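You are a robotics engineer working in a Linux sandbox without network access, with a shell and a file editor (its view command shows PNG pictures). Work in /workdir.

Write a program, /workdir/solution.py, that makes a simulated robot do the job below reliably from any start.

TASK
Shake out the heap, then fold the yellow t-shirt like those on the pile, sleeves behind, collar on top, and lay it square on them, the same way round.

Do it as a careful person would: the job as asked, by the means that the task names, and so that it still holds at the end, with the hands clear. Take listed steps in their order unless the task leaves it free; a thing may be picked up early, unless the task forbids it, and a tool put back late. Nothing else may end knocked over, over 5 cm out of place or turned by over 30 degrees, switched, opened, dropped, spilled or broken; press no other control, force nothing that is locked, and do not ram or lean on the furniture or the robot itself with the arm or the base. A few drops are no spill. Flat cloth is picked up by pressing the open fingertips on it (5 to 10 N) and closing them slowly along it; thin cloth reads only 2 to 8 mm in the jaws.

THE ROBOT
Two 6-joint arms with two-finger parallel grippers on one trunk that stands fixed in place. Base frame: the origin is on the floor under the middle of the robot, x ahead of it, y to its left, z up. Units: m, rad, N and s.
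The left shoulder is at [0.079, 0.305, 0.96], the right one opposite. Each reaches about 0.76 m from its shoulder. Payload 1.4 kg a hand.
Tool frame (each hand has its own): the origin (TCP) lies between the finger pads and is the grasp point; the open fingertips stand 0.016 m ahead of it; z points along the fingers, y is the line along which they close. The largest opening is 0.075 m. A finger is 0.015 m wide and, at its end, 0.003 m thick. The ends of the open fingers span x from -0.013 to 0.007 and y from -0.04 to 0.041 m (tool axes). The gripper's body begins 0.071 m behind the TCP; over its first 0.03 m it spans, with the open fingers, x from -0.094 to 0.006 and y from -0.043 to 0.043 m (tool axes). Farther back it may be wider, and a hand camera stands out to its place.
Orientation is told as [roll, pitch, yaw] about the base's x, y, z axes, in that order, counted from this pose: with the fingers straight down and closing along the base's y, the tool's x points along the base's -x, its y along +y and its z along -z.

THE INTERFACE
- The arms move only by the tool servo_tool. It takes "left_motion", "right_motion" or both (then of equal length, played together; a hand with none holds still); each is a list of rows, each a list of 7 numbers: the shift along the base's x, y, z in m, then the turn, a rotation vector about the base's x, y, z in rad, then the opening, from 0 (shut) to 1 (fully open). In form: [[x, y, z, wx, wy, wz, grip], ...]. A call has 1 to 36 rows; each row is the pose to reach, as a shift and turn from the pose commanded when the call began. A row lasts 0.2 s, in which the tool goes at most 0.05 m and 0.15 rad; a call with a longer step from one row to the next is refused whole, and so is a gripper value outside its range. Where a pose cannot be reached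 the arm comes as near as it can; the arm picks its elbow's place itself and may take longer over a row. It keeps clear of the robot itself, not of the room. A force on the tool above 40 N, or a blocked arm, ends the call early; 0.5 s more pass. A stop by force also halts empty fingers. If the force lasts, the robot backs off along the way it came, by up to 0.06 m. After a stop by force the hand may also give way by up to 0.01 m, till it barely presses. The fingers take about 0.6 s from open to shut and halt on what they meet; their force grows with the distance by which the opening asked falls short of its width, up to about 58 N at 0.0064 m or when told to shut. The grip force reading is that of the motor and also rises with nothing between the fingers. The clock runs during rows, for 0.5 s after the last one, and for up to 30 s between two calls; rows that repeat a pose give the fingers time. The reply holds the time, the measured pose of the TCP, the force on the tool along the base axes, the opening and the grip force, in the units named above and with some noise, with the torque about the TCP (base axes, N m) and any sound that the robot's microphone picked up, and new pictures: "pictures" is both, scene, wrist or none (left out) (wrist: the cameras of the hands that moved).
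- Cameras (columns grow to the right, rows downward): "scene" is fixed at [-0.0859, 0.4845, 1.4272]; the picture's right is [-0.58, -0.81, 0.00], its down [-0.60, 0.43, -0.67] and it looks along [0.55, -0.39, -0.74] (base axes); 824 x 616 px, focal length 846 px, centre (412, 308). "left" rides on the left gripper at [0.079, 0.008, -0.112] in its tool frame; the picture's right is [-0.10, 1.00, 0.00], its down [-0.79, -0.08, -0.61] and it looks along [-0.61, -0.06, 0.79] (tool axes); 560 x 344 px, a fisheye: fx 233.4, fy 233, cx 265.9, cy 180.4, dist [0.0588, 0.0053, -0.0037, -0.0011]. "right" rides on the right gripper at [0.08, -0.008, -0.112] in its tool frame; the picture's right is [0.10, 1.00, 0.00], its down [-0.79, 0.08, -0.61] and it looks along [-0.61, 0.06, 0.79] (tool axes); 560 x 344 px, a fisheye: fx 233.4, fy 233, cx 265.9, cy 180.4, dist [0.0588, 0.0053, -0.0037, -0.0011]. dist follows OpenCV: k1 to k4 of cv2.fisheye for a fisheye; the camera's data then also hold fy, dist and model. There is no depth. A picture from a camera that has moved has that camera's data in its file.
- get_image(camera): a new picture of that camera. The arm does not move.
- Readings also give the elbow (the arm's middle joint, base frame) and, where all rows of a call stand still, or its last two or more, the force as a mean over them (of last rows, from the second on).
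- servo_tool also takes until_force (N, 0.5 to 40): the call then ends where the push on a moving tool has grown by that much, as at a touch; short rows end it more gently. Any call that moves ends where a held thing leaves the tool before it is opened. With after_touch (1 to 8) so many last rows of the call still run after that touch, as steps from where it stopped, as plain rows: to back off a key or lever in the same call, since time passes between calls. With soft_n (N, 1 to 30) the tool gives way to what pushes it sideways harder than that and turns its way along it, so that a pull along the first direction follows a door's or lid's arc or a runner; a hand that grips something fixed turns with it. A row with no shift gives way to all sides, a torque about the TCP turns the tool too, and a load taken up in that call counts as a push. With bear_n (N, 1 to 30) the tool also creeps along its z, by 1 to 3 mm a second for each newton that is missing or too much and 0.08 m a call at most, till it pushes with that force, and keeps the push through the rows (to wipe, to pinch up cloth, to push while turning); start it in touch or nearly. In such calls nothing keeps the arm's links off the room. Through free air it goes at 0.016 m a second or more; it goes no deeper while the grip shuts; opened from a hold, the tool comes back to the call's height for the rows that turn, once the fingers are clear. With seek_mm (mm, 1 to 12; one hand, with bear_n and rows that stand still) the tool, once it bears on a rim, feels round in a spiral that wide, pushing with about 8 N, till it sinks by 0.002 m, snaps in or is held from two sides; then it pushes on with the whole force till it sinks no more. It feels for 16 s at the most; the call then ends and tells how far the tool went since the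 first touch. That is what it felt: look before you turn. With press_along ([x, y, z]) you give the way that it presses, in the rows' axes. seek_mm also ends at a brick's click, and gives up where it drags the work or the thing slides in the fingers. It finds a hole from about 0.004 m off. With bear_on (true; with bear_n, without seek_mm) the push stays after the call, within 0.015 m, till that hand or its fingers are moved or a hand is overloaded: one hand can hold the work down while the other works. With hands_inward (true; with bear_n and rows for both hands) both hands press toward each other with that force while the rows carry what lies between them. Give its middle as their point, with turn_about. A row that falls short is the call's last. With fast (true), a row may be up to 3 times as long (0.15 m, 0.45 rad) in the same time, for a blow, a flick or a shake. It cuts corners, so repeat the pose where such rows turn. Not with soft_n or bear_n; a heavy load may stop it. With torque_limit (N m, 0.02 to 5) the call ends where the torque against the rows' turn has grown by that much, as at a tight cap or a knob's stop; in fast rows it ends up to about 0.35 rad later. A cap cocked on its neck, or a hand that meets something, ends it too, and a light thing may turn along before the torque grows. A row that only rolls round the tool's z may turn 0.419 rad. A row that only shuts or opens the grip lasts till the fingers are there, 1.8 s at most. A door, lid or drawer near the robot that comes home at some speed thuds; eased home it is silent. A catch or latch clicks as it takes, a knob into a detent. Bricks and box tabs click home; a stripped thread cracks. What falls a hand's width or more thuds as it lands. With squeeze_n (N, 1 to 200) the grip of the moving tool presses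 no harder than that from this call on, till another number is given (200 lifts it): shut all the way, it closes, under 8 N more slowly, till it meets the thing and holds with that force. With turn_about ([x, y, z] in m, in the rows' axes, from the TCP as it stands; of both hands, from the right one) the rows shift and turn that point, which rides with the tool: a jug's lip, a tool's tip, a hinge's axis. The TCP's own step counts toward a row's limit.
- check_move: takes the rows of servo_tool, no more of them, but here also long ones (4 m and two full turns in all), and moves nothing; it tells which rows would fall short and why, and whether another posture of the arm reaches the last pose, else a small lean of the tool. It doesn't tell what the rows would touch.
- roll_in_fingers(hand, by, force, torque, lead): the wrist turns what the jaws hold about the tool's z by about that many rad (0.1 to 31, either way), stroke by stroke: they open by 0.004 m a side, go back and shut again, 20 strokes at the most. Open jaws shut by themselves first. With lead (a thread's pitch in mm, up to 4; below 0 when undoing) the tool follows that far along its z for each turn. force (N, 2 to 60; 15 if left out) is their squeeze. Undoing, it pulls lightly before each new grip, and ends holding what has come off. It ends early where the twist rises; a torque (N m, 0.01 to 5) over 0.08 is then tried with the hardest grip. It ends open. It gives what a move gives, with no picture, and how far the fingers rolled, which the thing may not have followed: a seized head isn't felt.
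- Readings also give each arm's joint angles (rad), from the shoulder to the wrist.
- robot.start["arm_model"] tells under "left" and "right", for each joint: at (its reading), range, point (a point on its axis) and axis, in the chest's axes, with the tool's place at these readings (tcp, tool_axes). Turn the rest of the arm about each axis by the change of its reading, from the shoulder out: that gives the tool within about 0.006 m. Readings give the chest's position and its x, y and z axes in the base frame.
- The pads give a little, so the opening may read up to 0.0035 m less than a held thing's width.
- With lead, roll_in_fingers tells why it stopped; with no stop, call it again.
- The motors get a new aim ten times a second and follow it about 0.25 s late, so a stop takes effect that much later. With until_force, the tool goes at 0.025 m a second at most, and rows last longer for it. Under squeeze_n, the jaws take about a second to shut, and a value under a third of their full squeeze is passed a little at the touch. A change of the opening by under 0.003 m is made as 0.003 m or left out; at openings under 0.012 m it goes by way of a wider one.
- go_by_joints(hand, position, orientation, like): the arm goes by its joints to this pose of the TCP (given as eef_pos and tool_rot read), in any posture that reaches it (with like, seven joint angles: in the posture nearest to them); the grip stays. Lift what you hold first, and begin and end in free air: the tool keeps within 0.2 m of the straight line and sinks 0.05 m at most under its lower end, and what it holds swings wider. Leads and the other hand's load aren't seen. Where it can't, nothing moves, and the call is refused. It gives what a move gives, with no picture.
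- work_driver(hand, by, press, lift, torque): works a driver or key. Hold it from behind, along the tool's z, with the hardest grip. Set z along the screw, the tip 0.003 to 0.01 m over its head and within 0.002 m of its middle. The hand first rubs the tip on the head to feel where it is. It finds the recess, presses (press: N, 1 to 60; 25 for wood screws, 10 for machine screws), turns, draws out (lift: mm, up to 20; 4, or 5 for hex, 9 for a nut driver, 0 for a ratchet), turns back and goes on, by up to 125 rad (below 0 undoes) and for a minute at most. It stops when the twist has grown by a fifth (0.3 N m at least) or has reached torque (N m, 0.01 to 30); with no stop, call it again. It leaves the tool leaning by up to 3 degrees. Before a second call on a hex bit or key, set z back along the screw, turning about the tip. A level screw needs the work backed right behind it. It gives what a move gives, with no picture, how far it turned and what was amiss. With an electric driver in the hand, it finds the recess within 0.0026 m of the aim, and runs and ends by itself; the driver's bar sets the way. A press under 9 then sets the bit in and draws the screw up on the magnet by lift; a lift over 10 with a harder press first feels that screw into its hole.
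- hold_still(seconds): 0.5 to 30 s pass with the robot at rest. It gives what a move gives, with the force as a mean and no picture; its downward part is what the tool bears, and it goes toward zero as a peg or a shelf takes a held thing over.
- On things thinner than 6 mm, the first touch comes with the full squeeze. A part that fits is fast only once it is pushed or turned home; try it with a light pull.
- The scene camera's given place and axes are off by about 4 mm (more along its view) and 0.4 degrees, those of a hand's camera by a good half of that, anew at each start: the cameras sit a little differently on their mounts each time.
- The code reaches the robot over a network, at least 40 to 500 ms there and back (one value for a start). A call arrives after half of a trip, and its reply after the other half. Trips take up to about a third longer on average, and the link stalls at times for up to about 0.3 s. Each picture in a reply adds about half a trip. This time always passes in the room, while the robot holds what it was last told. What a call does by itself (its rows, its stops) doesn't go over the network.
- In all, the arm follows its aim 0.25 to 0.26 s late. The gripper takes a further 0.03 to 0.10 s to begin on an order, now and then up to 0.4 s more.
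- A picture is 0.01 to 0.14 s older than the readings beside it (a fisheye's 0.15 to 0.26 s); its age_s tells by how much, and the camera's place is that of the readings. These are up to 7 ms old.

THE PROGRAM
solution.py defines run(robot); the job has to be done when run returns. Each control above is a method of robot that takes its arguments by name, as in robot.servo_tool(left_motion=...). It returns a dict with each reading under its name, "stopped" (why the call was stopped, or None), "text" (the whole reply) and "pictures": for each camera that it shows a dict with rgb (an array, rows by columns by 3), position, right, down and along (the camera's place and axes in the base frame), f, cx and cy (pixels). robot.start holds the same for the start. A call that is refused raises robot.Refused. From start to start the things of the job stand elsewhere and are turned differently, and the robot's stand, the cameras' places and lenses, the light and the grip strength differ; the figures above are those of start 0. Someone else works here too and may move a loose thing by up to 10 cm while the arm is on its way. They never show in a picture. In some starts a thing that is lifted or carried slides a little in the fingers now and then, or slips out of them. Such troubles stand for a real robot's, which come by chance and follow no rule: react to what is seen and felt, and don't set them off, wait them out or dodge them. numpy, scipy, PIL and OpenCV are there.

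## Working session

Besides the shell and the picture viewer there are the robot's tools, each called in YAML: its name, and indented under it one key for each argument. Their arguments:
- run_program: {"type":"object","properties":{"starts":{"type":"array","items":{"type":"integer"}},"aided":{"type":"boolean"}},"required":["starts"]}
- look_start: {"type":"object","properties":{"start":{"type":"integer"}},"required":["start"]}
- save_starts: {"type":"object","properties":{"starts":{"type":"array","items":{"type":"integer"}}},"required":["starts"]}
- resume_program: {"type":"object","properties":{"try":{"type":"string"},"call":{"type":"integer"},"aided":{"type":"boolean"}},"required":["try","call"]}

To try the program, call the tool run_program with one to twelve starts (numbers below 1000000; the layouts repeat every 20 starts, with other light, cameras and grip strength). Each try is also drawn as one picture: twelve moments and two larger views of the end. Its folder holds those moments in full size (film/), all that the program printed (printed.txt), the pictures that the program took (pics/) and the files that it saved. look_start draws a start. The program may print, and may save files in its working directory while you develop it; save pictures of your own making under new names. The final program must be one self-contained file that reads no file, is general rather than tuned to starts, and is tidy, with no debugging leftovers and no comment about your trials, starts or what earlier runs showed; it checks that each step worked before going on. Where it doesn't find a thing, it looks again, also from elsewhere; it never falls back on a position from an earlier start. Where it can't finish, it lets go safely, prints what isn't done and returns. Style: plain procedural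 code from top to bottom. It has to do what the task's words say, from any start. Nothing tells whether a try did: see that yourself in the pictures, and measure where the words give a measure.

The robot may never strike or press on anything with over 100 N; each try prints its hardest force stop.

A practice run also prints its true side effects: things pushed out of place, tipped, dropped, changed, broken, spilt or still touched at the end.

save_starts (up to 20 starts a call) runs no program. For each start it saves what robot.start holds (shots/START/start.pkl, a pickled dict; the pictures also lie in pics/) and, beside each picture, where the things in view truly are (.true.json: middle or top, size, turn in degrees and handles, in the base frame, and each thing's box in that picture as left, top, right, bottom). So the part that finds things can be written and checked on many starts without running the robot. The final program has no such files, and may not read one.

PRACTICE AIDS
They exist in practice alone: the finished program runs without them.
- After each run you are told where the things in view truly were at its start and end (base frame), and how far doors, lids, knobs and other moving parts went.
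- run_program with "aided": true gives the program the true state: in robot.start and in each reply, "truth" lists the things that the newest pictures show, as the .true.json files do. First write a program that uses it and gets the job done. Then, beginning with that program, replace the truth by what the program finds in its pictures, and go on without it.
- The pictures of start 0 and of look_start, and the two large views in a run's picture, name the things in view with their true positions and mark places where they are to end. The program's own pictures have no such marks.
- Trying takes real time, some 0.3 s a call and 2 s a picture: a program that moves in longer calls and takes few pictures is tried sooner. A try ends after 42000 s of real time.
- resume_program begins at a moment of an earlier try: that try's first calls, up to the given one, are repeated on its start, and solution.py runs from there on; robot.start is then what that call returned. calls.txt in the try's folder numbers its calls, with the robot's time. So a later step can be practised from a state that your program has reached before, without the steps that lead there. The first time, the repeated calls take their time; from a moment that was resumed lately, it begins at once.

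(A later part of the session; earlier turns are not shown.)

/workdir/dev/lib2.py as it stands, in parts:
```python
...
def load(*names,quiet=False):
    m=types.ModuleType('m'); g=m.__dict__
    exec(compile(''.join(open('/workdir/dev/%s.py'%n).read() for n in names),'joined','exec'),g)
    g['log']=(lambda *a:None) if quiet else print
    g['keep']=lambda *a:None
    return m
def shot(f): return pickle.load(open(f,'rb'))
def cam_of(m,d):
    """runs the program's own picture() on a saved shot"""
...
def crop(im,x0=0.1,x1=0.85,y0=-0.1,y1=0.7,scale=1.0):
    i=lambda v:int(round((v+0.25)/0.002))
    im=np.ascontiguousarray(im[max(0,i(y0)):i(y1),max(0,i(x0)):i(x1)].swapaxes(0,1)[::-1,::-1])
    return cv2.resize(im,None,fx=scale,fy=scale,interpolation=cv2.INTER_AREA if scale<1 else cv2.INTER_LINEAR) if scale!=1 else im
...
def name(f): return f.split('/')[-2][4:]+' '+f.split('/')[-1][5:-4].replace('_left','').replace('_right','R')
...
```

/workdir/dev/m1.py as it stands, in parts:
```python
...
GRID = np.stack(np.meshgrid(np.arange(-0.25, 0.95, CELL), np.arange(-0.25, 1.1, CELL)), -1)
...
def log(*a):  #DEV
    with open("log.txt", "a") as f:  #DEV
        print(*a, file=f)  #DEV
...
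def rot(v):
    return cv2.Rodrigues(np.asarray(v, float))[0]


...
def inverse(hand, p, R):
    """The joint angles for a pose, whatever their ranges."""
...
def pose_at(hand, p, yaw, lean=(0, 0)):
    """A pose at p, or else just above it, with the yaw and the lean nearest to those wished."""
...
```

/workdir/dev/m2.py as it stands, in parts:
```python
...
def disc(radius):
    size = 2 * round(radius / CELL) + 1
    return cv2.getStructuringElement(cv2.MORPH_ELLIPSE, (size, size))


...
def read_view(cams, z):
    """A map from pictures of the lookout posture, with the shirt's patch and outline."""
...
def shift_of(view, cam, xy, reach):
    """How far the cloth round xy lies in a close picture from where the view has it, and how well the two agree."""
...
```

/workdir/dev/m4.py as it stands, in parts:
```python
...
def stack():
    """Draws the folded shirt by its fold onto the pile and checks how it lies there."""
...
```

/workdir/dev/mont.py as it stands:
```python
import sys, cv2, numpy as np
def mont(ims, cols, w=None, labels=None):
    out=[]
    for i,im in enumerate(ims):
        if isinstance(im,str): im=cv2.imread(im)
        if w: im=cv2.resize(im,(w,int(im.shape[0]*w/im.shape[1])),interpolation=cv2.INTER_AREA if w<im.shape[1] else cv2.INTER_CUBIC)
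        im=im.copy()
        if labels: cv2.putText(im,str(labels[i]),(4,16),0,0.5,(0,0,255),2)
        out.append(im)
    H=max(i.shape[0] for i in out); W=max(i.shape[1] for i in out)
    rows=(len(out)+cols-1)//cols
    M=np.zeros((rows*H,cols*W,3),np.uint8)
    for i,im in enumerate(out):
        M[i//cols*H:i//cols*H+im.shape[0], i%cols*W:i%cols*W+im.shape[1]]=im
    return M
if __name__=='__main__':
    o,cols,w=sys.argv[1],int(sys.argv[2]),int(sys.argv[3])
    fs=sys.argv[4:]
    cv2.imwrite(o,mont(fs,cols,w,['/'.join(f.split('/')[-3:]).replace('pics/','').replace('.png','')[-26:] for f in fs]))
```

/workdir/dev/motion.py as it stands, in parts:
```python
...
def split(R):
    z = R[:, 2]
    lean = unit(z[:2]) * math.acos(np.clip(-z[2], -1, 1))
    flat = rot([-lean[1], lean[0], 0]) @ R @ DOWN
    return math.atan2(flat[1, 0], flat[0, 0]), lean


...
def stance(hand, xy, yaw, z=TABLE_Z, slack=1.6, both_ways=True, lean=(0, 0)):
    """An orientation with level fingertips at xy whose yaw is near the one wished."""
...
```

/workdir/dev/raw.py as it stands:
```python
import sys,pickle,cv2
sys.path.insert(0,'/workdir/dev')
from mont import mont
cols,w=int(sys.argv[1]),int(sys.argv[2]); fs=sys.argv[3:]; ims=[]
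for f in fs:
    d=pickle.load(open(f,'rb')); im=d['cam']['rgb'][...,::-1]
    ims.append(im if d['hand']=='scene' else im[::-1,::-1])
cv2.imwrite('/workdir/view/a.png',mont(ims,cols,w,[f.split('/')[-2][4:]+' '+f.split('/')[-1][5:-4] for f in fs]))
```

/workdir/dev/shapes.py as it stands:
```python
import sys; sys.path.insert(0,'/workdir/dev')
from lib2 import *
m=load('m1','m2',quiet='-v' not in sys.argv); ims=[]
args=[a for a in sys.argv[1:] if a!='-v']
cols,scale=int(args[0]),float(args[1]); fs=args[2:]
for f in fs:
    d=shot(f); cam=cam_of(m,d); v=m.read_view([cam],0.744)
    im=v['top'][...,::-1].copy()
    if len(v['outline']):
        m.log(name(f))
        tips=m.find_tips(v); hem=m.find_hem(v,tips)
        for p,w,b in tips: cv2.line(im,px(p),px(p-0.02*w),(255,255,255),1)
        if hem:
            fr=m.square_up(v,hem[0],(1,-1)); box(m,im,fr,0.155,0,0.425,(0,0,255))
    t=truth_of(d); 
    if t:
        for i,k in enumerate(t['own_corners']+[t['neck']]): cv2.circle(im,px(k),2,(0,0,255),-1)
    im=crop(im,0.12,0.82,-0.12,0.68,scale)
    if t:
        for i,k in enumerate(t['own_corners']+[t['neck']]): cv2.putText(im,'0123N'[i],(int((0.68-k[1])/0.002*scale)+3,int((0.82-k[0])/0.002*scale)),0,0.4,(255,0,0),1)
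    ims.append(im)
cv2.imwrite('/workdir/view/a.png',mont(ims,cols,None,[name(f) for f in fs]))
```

```bash
cd /workdir; grep -A7 "PINCH left" runs/016_start7/log.txt | grep -v "^SNAP\|^eps" | cut -c1-250 | sed -n 14,36p; grep -B9 -m1 "t=261.2" runs/016_start2/log.txt | cut -c1-200;  python3 - <<'E'
import sys; sys.path.insert(0,'/workdir/dev')
from lib2 import *
m=load('m1',quiet=True)
for f in sorted(glob.glob('/workdir/runs/016_start7/shot*left_empty.pkl'))+sorted(glob.glob('/workdir/runs/016_start2/shot*left_empty.pkl')):
    d=shot(f); print(name(f),d['pose'][0],np.array(d['q']),m.inverse('left',*d['pose']))
E
```

```text
  t=48.1 (150s) left to [0.501 0.497 0.765] err [ 0.002  0.005 -0.009] [ 0.025  0.    -0.005] F [2.5, 1.7, 8.9] open 0.0024   
--
PINCH left (array([0.696, 0.422]), array([-0.853, -0.521])) (-0.4222600446046484, array([ 0.684, -0.307]))
PINCH right (array([0.382, 0.214]), array([ 0.938, -0.346])) (1.2177263693784082, array([0.19 , 0.516]))
  t=70.0 (12s) left to [0.68  0.431 0.816] err [-0.004 -0.001 -0.005] [-0.015  0.021  0.011] F [11.1, 4.2, -1.6] open 0.0405   
  t=70.0 (12s) right to [0.383 0.21  0.817] err [ 0.022 -0.026  0.01 ] [ 0.028 -0.101 -0.086] F [-6.0, -7.2, 1.2] open 0.0396   
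shift left [-0.028  0.014] agree 0.97
  t=71.6 (3s) left to [0.656 0.444 0.816] err [0.001 0.001 0.   ] [ 0.004 -0.003  0.001] F [6.4, 2.1, -1.4] open 0.0405   
shift again left [-0.022  0.02 ] agree 0.96
shift right [ 0.01  -0.002] agree 0.98
--
PINCH left (array([0.588, 0.16 ]), array([-0.999,  0.051])) (1.619815322365763, array([ 0.005, -0.1  ]))
  t=94.9 (6s) left to [0.586 0.158 0.817] err [-0.001  0.003  0.002] [ 0.008 -0.008  0.011] F [-12.3, 1.8, 0.5] open 0.0399   
shift left [ 0.008 -0.006] agree 0.86
  t=96.6 (3s) left to [0.575 0.151 0.767] err [ 0.011  0.002 -0.003] [ 0.035  0.005 -0.025] F [3.3, -0.7, -1.5] open 0.0399  ["row 3 (row 3: the arm can't take that pose from this posture; short by 0.01 m and 0.035 rad)"] 
EMPTY ['left']
  t=98.2 (3s) left to [0.586 0.153 0.804] err [ 0.011 -0.002  0.01 ] [-0.017 -0.039  0.01 ] F [-12.5, 1.4, 1.1] open 0.0399   
--
PINCH left (array([0.67 , 0.162]), array([-1.   ,  0.018])) (-0.9888627347889566, array([ 0.385, -0.585]))
  t=116.9 (12s) left to [0.662 0.178 0.817] err [-0.001 -0.002 -0.005] [0.016 0.016 0.008] F [9.4, -0.3, -2.4] open 0.0399   
shift left [-0.08   0.048] agree 0.99
  t=122.1 (10s) left to [0.588 0.206 0.817] err [ 0.002 -0.001  0.004] [ 0.019  0.001 -0.018] F [9.0, -0.7, 0.2] open 0.0399   
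shift again left [-0.074 -0.006] agree 0.97
   room 0.3024904760248799
MOVE pair
PINCH left (array([0.57 , 0.502]), array([-0.795, -0.607])) (2.22318875858685, array([ 0.121, -0.159]))
PINCH right (array([0.43 , 0.062]), array([-0.13 ,  0.991])) (0.13049497282973127, array([0.198, 0.026]))
  t=258.7 (7s) left to [0.571 0.497 0.818] err [-0.002 -0.001  0.004] [-0.01  -0.003  0.004] F [5.2, 2.5, 1.3] open 0.0401   
  t=258.7 (7s) right to [0.428 0.064 0.817] err [ 0.016 -0.047  0.001] [-0.198 -0.052 -0.053] F [-4.9, -6.2, 1.1] open 0.0399   
shift left [ 0.008 -0.   ] agree 0.98
shift right [ 0.004 -0.004] agree 0.97
eps [-0.008 -0.045 -0.012]
  t=261.2 (9s) left to [0.564 0.486 0.766] err [0.01  0.012 0.008] [ 0.024 -0.009 -0.043] F [1.9, 1.0, -0.9] open 0.0401  ["row 3 (row 3: the arm can't take that pose from this posture; short by 0.015
start7 012_077_empty [0.668 0.425 0.754] [-0.307  1.36   0.     0.642  0.583  1.014 -0.668] [ 0.308  1.361  0.641  0.585 -0.556  0.668]
start7 013_080_empty [0.655 0.437 0.759] [-0.339  1.511  0.     0.286  0.894  0.977 -0.766] [ 0.338  1.534  0.24   0.919 -0.594  0.768]
start7 014_083_empty [0.654 0.438 0.774] [-0.325  1.435  0.     0.37   0.887  1.031 -0.791] [ 0.325  1.432  0.377  0.883 -0.54   0.791]
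start7 017_096_empty [0.586 0.153 0.764] [0.129 1.485 0.    0.295 1.372 1.351 1.728] [-0.129  1.512  0.24   1.4   -0.219 -1.729]
start7 018_099_empty [0.576 0.152 0.755] [0.161 1.484 0.    0.302 1.4   1.449 1.765] [-0.161  1.471  0.328  1.385 -0.122 -1.764]
start7 019_102_empty [0.569 0.153 0.753] [0.178 1.485 0.    0.297 1.417 1.504 1.696] [-0.178  1.491  0.284  1.425 -0.067 -1.696]
start7 024_123_empty [0.588 0.162 0.762] [0.124 1.475 0.    0.311 1.37  1.389 1.772] [-0.124  1.495  0.268  1.392 -0.18  -1.771]
start7 025_127_empty [0.578 0.154 0.758] [0.136 1.48  0.    0.319 1.374 1.379 1.682] [-0.136  1.476  0.329  1.369 -0.192 -1.683]
start7 026_130_empty [0.57  0.153 0.755] [0.185 1.452 0.    0.351 1.391 1.529 1.726] [-0.185  1.451  0.352  1.391 -0.042 -1.727]
start2 038_261_empty [0.574 0.498 0.774] [-0.487  1.457  0.     0.29   1.382  1.433  1.796] [ 0.487  1.461  0.28   1.387 -0.139 -1.795]
start2 040_264_empty [0.57  0.491 0.773] [-0.489  1.457  0.     0.302  1.389  1.4    1.716] [ 0.489  1.45   0.315  1.381 -0.169 -1.717]
```

```bash
cd /workdir; tail -12 runs/016_start8/log.txt | cut -c1-190; python3 dev/shapes.py 5 0.7 runs/016_start7/shot_*after*.pkl runs/016_start6/shot_*after_[pt]*.pkl runs/016_start2/shot_*after_[pt]*.pkl; cp view/a.png view/b.png; python3 dev/raw.py 4 350 runs/016_start7/shot_02[1-3]*.pkl runs/016_start8/shot*hang*.pkl
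```

```text
  t=48.9 (54s) left to [0.314 0.504 1.21 ] err [ 0.003 -0.002 -0.007] [-0.016 -0.003  0.003] F [2.5, 0.0, 3.2] open 0.0027   
  t=48.9 (54s) right to [0.206 0.096 1.21 ] err [-0.003 -0.002 -0.007] [-0.006  0.017  0.015] F [-1.8, -3.0, -6.7] open 0.0019   
  t=51.8 (42s) left to [0.314 0.504 1.21 ] err [-0.001  0.     0.   ] [ 0.003 -0.002 -0.003] F [-2.2, -2.6, -5.6] open 0.0027   
  t=51.8 (42s) right to [0.206 0.096 1.21 ] err [-0.002 -0.005 -0.003] [-0.003 -0.003  0.003] F [-1.8, -4.0, -5.6] open 0.0019   
SNAP 7 hang scene [[0.348, 0.506, 1.141], [0.292, 0.493, 1.062], [0.204, 0.174, 1.005], [0.321, 0.248, 0.956]] [0.205, 0.132, 1.139] 0.27 1.206
  t=55.4 (66s) left to [0.654 0.414 0.768] err [0.006 0.001 0.011] [ 0.018 -0.035 -0.009] F [-9.9, -1.5, 8.9] open 0.0027   
  t=55.4 (66s) right to [0.546 0.006 0.768] err [-0.002  0.001 -0.003] [-0.012  0.023 -0.019] F [9.7, 3.3, -1.5] open 0.0019   
  t=57.9 (42s) left to [0.653 0.405 0.898] err [-0.008 -0.001 -0.007] [-0.009  0.034  0.   ] F [-6.9, -2.4, -2.1] open 0.0346   
  t=57.9 (42s) right to [ 0.552 -0.015  0.883] err [0.011 0.006 0.014] [ 0.023 -0.059  0.009] F [-0.3, 0.5, 2.4] open 0.035   
  t=61.8 (8s) left to [0.407 0.204 1.251] err [ 0.057  0.013 -0.04 ] [ 0.252 -0.022 -0.184] F [0.3, 1.1, -0.2] open 0.0072 stopped in row 12 (right hand): the held thing left the tool; the c
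  t=61.8 (8s) right to [ 0.6  -0.2   0.98] err [-0.065  0.025 -0.03 ] [0.062 0.272 0.125] F [-11.0, -0.1, -4.5] open 0.0072 stopped in row 12 (right hand): the held thing left the tool; the 
TROUBLE a move was stopped: stopped in row 12 (right hand): the held thing left the tool; the commanded pose is now the measured one
```

View /workdir/view/b.png

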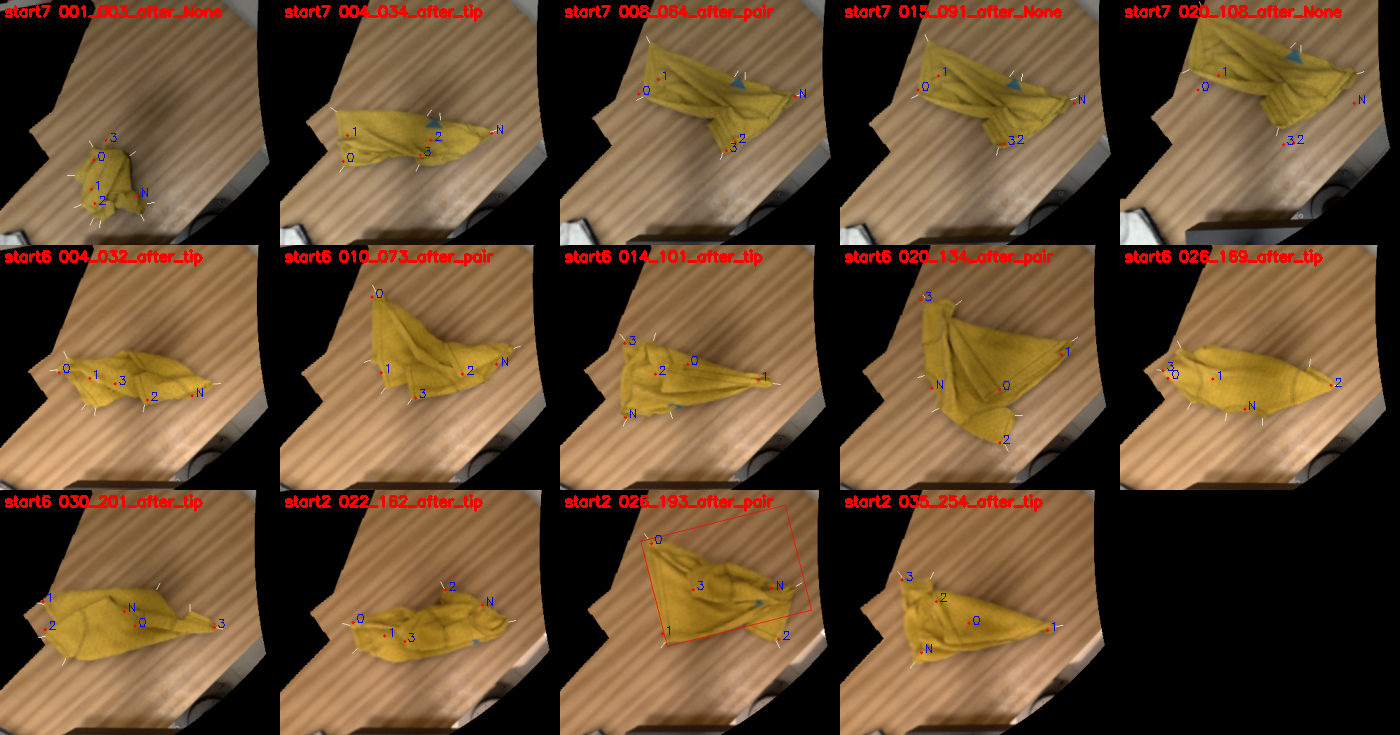

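View /workdir/runs/016_start8/film.png

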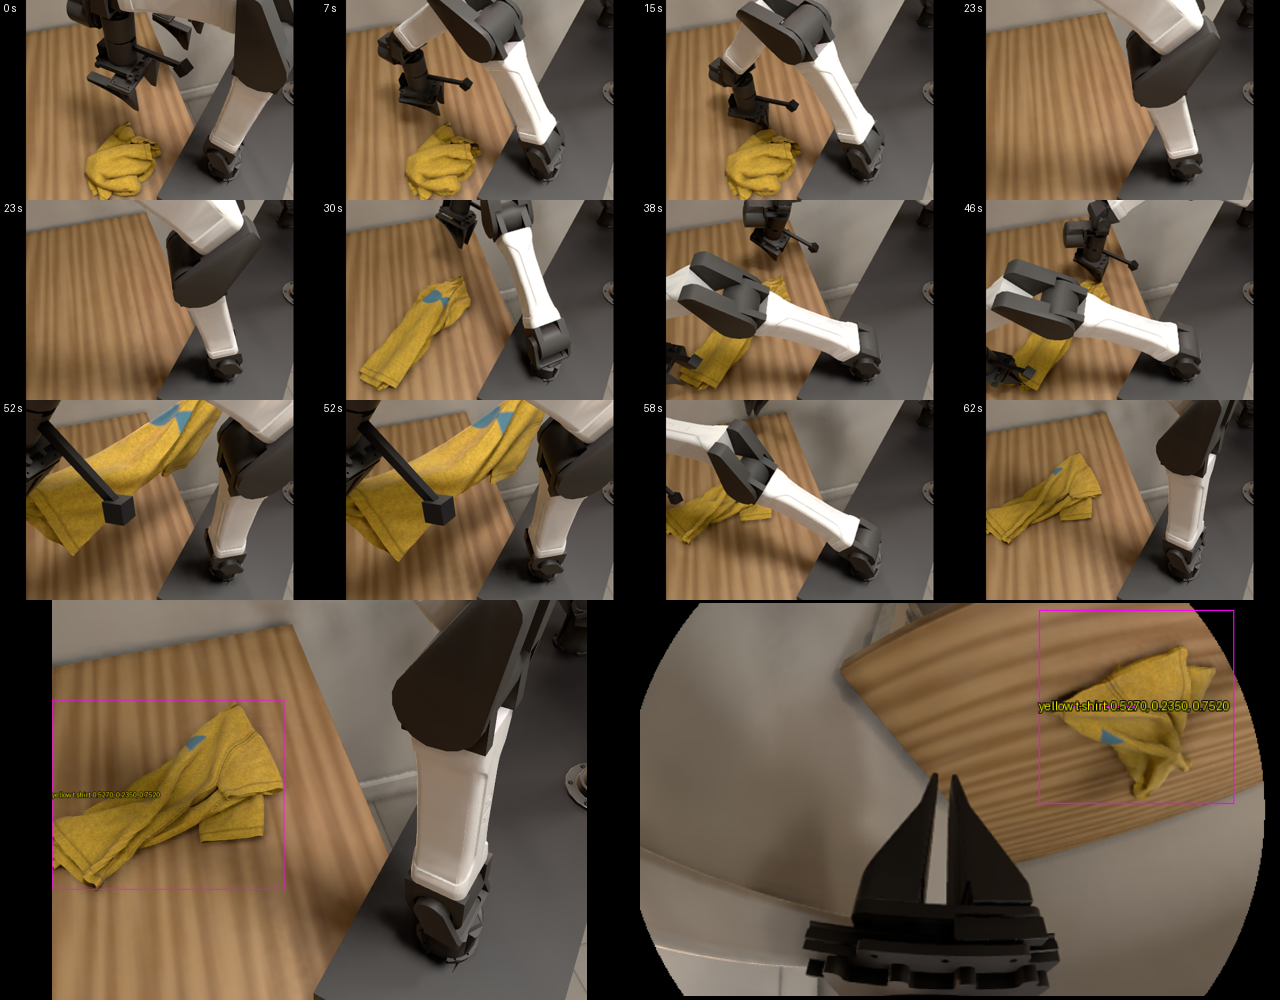

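```bash
cd /workdir; grep -B8 -A6 "SNAP 20 " runs/016_start7/log.txt | cut -c1-200; python3 - <<'E'
import sys; sys.path.insert(0,'/workdir/dev')
from lib2 import *
import numpy as np
np.set_printoptions(precision=3,suppress=True,linewidth=200)
for f in sorted(glob.glob('/workdir/runs/016_start7/shot*after*.pkl')):
    d=shot(f); print(name(f),d['pose'][0],np.array(d['q']),d['cam'].get('age_s'),d['eps'])
E
grep -n "10[0-9]\.[0-9] s\|11[0-9]\.[0-9] s" runs/016_start7/calls.txt
```

```text
  t=102.4 (12s) left to [0.559 0.152 0.765] err [ 0.01   0.    -0.012] [-0.008  0.027 -0.001] F [4.0, -0.5, -4.1] open 0.0399  ["row 3 (row 3: the arm can't take that pose from this posture; short by 
EMPTY ['left']
SNAP 19 empty left [[0.561, 0.456, 0.754], [0.603, 0.398, 0.744], [0.409, 0.183, 0.757], [0.408, 0.211, 0.747]] [0.524, 0.011, 0.742] 0.48 0.787
  t=104.0 (16s) left to [0.569 0.153 0.793] err [ 0.012 -0.002  0.009] [-0.006 -0.052 -0.005] F [-12.3, 3.4, 0.3] open 0.0399   
TROUBLE the fingers got no hold on the shirt
  t=106.0 (20s) left to [0.579 0.152 0.91 ] err [-0.007  0.001 -0.01 ] [ 0.011  0.047 -0.   ] F [8.8, -1.8, -0.5] open 0.0351   
  t=108.5 (5s) left to [0.407 0.204 1.251] err [0.005 0.001 0.002] [ 0.002 -0.029  0.004] F [0.2, -0.4, -3.9] open 0.0081   
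  t=108.5 (5s) right to [ 0.6  -0.2   0.98] err [-0.007  0.022  0.005] [0.081 0.018 0.057] F [-15.7, 14.5, 9.5] open 0.0066   
SNAP 20 after_None left [[0.561, 0.456, 0.754], [0.603, 0.398, 0.744], [0.409, 0.183, 0.757], [0.407, 0.212, 0.747]] [0.524, 0.011, 0.742] 0.48 0.786
  t=110.4 (3s) left to [0.417 0.347 1.251] err [-0.004  0.001  0.005] [-0.002 -0.002  0.01 ] F [1.9, -0.9, 2.7] open 0.0081   
  t=110.4 (3s) right to [ 0.6  -0.2   0.98] err [-0.006  0.019  0.003] [0.074 0.019 0.051] F [-20.7, 18.6, 15.9] open 0.006   
SNAP 21 more left [[0.561, 0.456, 0.754], [0.603, 0.398, 0.744], [0.409, 0.183, 0.757], [0.407, 0.212, 0.747]] [0.524, 0.011, 0.742] 0.48 0.786
   hem? [0.796 0.442] [0.67  0.162] score 0.51 body 1.00 straight 1.00 beside 0.85 width 0.307
   hem? [0.796 0.442] [0.682 0.192] score 0.47 body 1.00 straight 0.99 beside 0.73 width 0.275
   hem? [0.608 0.002] [0.452 0.226] score 0.29 body 0.81 straight 0.00 beside 0.00 width 0.273
start7 001_003_after_None [0.409 0.206 1.251] [ 0.115 -0.037  0.     1.021  1.374  1.499  1.869] 0.213 [0. 0. 0.]
start7 004_034_after_tip [0.41  0.206 1.252] [ 0.117 -0.033  0.     1.014  1.374  1.503  1.871] 0.201 [ 0.002 -0.029 -0.006]
start7 008_064_after_pair [0.409 0.206 1.251] [ 0.105 -0.04   0.     1.03   1.368  1.484  1.864] 0.2 [ 0.02  -0.046 -0.012]
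start7 015_091_after_None [0.409 0.201 1.256] [ 0.133 -0.01   0.     0.963  1.407  1.511  1.883] 0.208 [-0.005 -0.036 -0.028]
start7 020_108_after_None [0.412 0.205 1.253] [ 0.12  -0.049  0.     1.042  1.339  1.51   1.878] 0.207 [-0.005 -0.036 -0.03 ]
48:48 101.1 s servo_tool
49:49 102.4 s servo_tool
50:50 102.6 s get_image
51:51 104.0 s servo_tool
52:52 106.0 s servo_tool
53:53 108.5 s servo_tool
54:54 108.7 s get_image
55:55 110.4 s servo_tool
56:56 110.6 s get_image
57:57 116.9 s servo_tool
58:58 117.1 s get_image
```

```bash
cd /workdir; python3 - <<'E'
import re,glob
for f in ['runs/016_start10','runs/016_start7','runs/016_start6','runs/007_start10','runs/010_start10','runs/014_start10']:
    L=open(f+'/log.txt').read().split('\n'); last=None; flag=False; out=[]
    for l in L:
        mm=re.match(r'  t=([\d.]+) \(([\d.]+)s',l)
        if l.startswith(('shift','eps')): flag=True
        if mm:
            t=float(mm[1])
            if flag and re.search(r'0\.7[5-7]\d* *\] err',l): out.append('%.1f(%s)'%(t-last,mm[2])); flag=False
            last=t
    print(f,out)
E
grep -n "def stance" -A22 dev/motion.py | head -40; python3 - <<'E'
import sys,time; sys.path.insert(0,'/workdir/dev')
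from lib2 import *
m=load('m1','m2',quiet=True)
t=time.time(); m.stance('left',np.array([0.36,0.25]),np.array([0,1.]),0.04,0.74); print(time.time()-t)
d=shot(glob.glob('/workdir/runs/016_start10/shot_001*')[0]); cam=cam_of(m,d)
t=time.time(); v=m.read_view([cam],0.744); print(time.time()-t)
d=shot(glob.glob('/workdir/runs/016_start10/shot_002*')[0]); cam=cam_of(m,d)
t=time.time(); m.shift_of(v,cam,np.array([0.2,0.42]),0.08); print(time.time()-t)
E
```

```text
runs/016_start10 ['8.0(298)', '8.3(141)', '8.0(112)', '5.8(38)', '8.3(99)', '8.4(99)', '8.5(126)', '8.4(97)']
runs/016_start7 ['8.1(325)', '8.5(150)', '5.7(69)', '1.7(3)', '1.8(4)']
runs/016_start6 ['7.8(324)', '8.1(145)', '3.1(26)', '5.1(25)', '7.8(97)', '7.9(111)', '7.9(95)']
runs/007_start10 []
runs/010_start10 []
runs/014_start10 ['5.1(93.4)', '5.4(99.9)']
53:def stance(hand, xy, yaw, z=TABLE_Z, slack=1.6, both_ways=True, lean=(0, 0)):
54-    """An orientation with level fingertips at xy whose yaw is near the one wished."""
55-    best = None
56-    az = azimuth(hand, xy)
57-    for off in np.arange(-slack, slack + 0.01, 0.1):
58-        for flip in ((0, np.pi) if both_ways else (0,)):
59-            y = az + wrap(yaw + off + flip - az)
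60-            wish = heading(y) @ lean
61-            for tilt in sorted(np.arange(-0.8, 0.81, 0.05), key=lambda t: abs(t - wish)):
62-                cost = abs(off) + 0.6 * abs(tilt - wish) + 0.12 * abs(y - az)
63-                if best and cost >= best[0]:
64-                    break
65-                R = posed(y, tilt * heading(y))
66-                p = tip_pose(xy, z, R)
67-                if allowed(hand, p, R, slack=0.02) and allowed(hand, p + 0.04 * UP, R) and allowed(hand, p + 0.02 * R[:, 2], R, floor=0):
68-                    best = (cost, p, R)
69-                    break
70-    return best and best[1:]
71-
72-
73-def carry_path(hand, points, R_end, count, floor=TABLE_Z):
74-    """Poses through the points that lean outward as far as the arm needs."""
75-    p0, R0 = S["pose"][hand]
0.005680084228515625
0.11907672882080078
0.09281039237976074
```

```bash
cd /workdir; grep -n "pinch(" runs/013_start10/solution.py runs/014_start10/solution.py | cut -c1-200; grep -n "bear_n" -B9 runs/013_start10/solution.py | cut -c1-170 | tail -14; sed -n 55,75p runs/013_start10/calls.txt | tr '\n' ';'; echo; tail -32 runs/013_start10/calls.txt | tr '\n' ';'
```

```text
runs/013_start10/solution.py:488:def pinch(view, grasps, opening=0.04, bite=0.022, z=TABLE_Z, press=5, lean=0.0, doubt=0.01, both_ways=True, dip=0.04):
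runs/013_start10/solution.py:589:    shift = pinch(view, {hand: (world(point, frame), way)})[hand]
runs/013_start10/solution.py:627:        pinch(view, grasps, lean=0.3, bite=0.026)
runs/014_start10/solution.py:488:def pinch(view, grasps, opening=0.04, bite=0.022, z=TABLE_Z, press=5, lean=0.0, doubt=0.01, both_ways=True, dip=0.04):
runs/014_start10/solution.py:589:    shift = pinch(view, {hand: (world(point, frame), way)})[hand]
runs/014_start10/solution.py:641:        pinch(view, grasps, lean=0.3, bite=0.03, opening=0.05, doubt=0.02)
runs/014_start10/solution.py:662:        pinch(view, {"left": (world([u, uw[np.abs(uw[:, 0] - u) < 0.008, 1].max()], frame), -a)}, bite=0.03, opening=0.05, doubt=0.02, both_ways=False)
510-    for attempt in range(3):
511-        rows = {}
512-        for h in empty:
513-            p, R = pose_for(h)
514-            axis = at(unit(R[:2, 1]) * np.sign(R[:2, 1] @ grasps[h][1]), 0)
515-            R1 = rot(dip * np.cross(axis, UP)) @ R
516-            near = p + 0.016 * (R - R1)[:, 2] + 0.008 * UP
517-            rows[h] = line(S["pose"][h], (near, R1), g, n=3) + [(near, R1, g)] * 4
518-            rows[h] += [(near + opening / 2 * axis * min(1, f + 0.25), R1, g * (1 - f)) for f in (0.25, 0.5, 0.75, 1)]
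519:        play(rows, bear_n=press)
55 95.6 s servo_tool;56 96.5 s servo_tool;57 97.4 s servo_tool;58 98.8 s servo_tool;59 99.0 s get_image;60 99.2 s get_image;61 102.4 s servo_tool;62 104.3 s servo_tool;63 106.8 s servo_tool;64 110.0 s servo_tool;65 111.2 s hold_still;66 111.3 s get_image;67 116.5 s servo_tool;68 117.8 s servo_tool;69 117.9 s get_image;70 118.2 s get_image;71 119.4 s servo_tool;72 127.7 s servo_tool;73 127.8 s get_image;74 128.1 s get_image;75 130.9 s servo_tool;
139 242.0 s servo_tool;140 242.2 s get_image;141 246.9 s servo_tool;142 247.1 s get_image;143 249.0 s servo_tool;144 249.2 s get_image;145 250.2 s servo_tool;146 250.4 s get_image;147 252.6 s servo_tool;148 256.9 s servo_tool;149 257.0 s get_image;150 261.5 s servo_tool;151 261.6 s get_image;152 265.9 s servo_tool;153 266.0 s get_image;154 268.4 s servo_tool;155 268.5 s get_image;156 270.8 s servo_tool;157 274.7 s servo_tool;158 274.9 s get_image;159 278.8 s servo_tool;160 278.9 s get_image;161 279.2 s get_image;162 284.3 s servo_tool;163 284.5 s get_image;164 284.8 s get_image;165 288.0 s servo_tool;166 288.2 s get_image;167 288.4 s get_image;168 290.6 s servo_tool;169 294.0 s servo_tool;170 294.1 s get_image;
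```

```bash
cd /workdir; python3 - <<'E'
import sys,re; sys.path.insert(0,'/workdir/dev')
from lib2 import *
m=load('m1','m2',quiet=True)
SH=np.array([[x,s*y,z,r] for s in (1,-1) for x,y,z,r in ((-0.004,0.01,-0.003,0.028),(0.096,0,-0.121,0.016),(-0.077,0.026,-0.067,0.032),(-0.005,0.031,-0.057,0.025),(-0.048,0,-0.143,0.038),(-0.032,0.024,-0.035,0.026))])
p,R=m.pose_at("right", np.array([0.6, -0.2, 0.98]), 0.2, (0.3, 0.1))
for s in range(12):
    l=[l for l in open(f'runs/016_start{s}/log.txt') if 'right to' in l][0]
    e=np.array(re.search(r'err \[(.*?)\] \[(.*?)\]',l)[1].split(),float); w=np.array(re.search(r'err \[(.*?)\] \[(.*?)\]',l)[2].split(),float)
    W=p+e+SH[:,:3]@(m.rot(w)@R).T; V=(W[:,1]-W[:,0])/2**.5-SH[:,3]; print(s,V.min().round(3),V.argmin(),end=' | ')
# table outline from a picture
d=shot(glob.glob('/workdir/runs/016_start10/shot_032*')[0]); cam=cam_of(m,d); v=m.read_view([cam],0.74)
cv2.imwrite('view/a.png',np.hstack([crop(v['top'][...,::-1],-0.25,0.95,-0.25,1.1,0.6),cv2.resize(d['cam']['rgb'][::-1,::-1,::-1],(586,360))]))
E
```

```text
0 -0.61 8 | 1 -0.612 8 | 2 -0.617 8 | 3 -0.612 8 | 4 -0.609 8 | 5 -0.614 8 | 6 -0.606 8 | 7 -0.615 8 | 8 -0.619 8 | 9 -0.613 8 | 10 -0.612 8 | 11 -0.616 8 | 
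```

View /workdir/view/a.png

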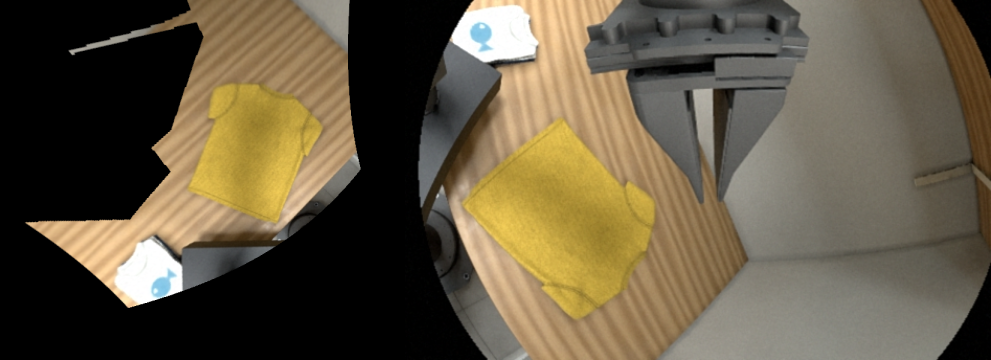

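```bash
cd /workdir; python3 - <<'E'
import sys,re; sys.path.insert(0,'/workdir/dev')
from lib2 import *
m=load('m1','m2',quiet=True)
m.GRID=np.stack(np.meshgrid(np.arange(-0.25, 1.25, 0.002), np.arange(-0.25, 1.1, 0.002)), -1)
for f in glob.glob('/workdir/runs/016_start10/shot_032*')+glob.glob('/workdir/runs/016_start7/shot_021*')+glob.glob('/workdir/runs/016_start6/shot_030*'):
    d=shot(f); cam=cam_of(m,d); v=m.read_view([cam],0.74)
    w=cv2.morphologyEx(v['wood'].astype(np.uint8),cv2.MORPH_OPEN,m.disc(0.01))>0
    P=m.GRID[w]; U=(P[:,0]+P[:,1])/2**.5; V=(P[:,1]-P[:,0])/2**.5
    print([(a,U[abs(V-a)<0.01].max().round(3)) for a in (-0.55,-0.45,-0.35)], V.min())
E
```

```text
[(-0.55, np.float64(1.02)), (-0.45, np.float64(1.02)), (-0.35, np.float64(1.018))] -0.5840702012600887Traceback (most recent call last):
  File "<stdin>", line 9, in <module>
    return umr_maximum(a, axis, None, out, keepdims, initial, where)
ValueError: zero-size array to reduction operation maximum which has no identity
```

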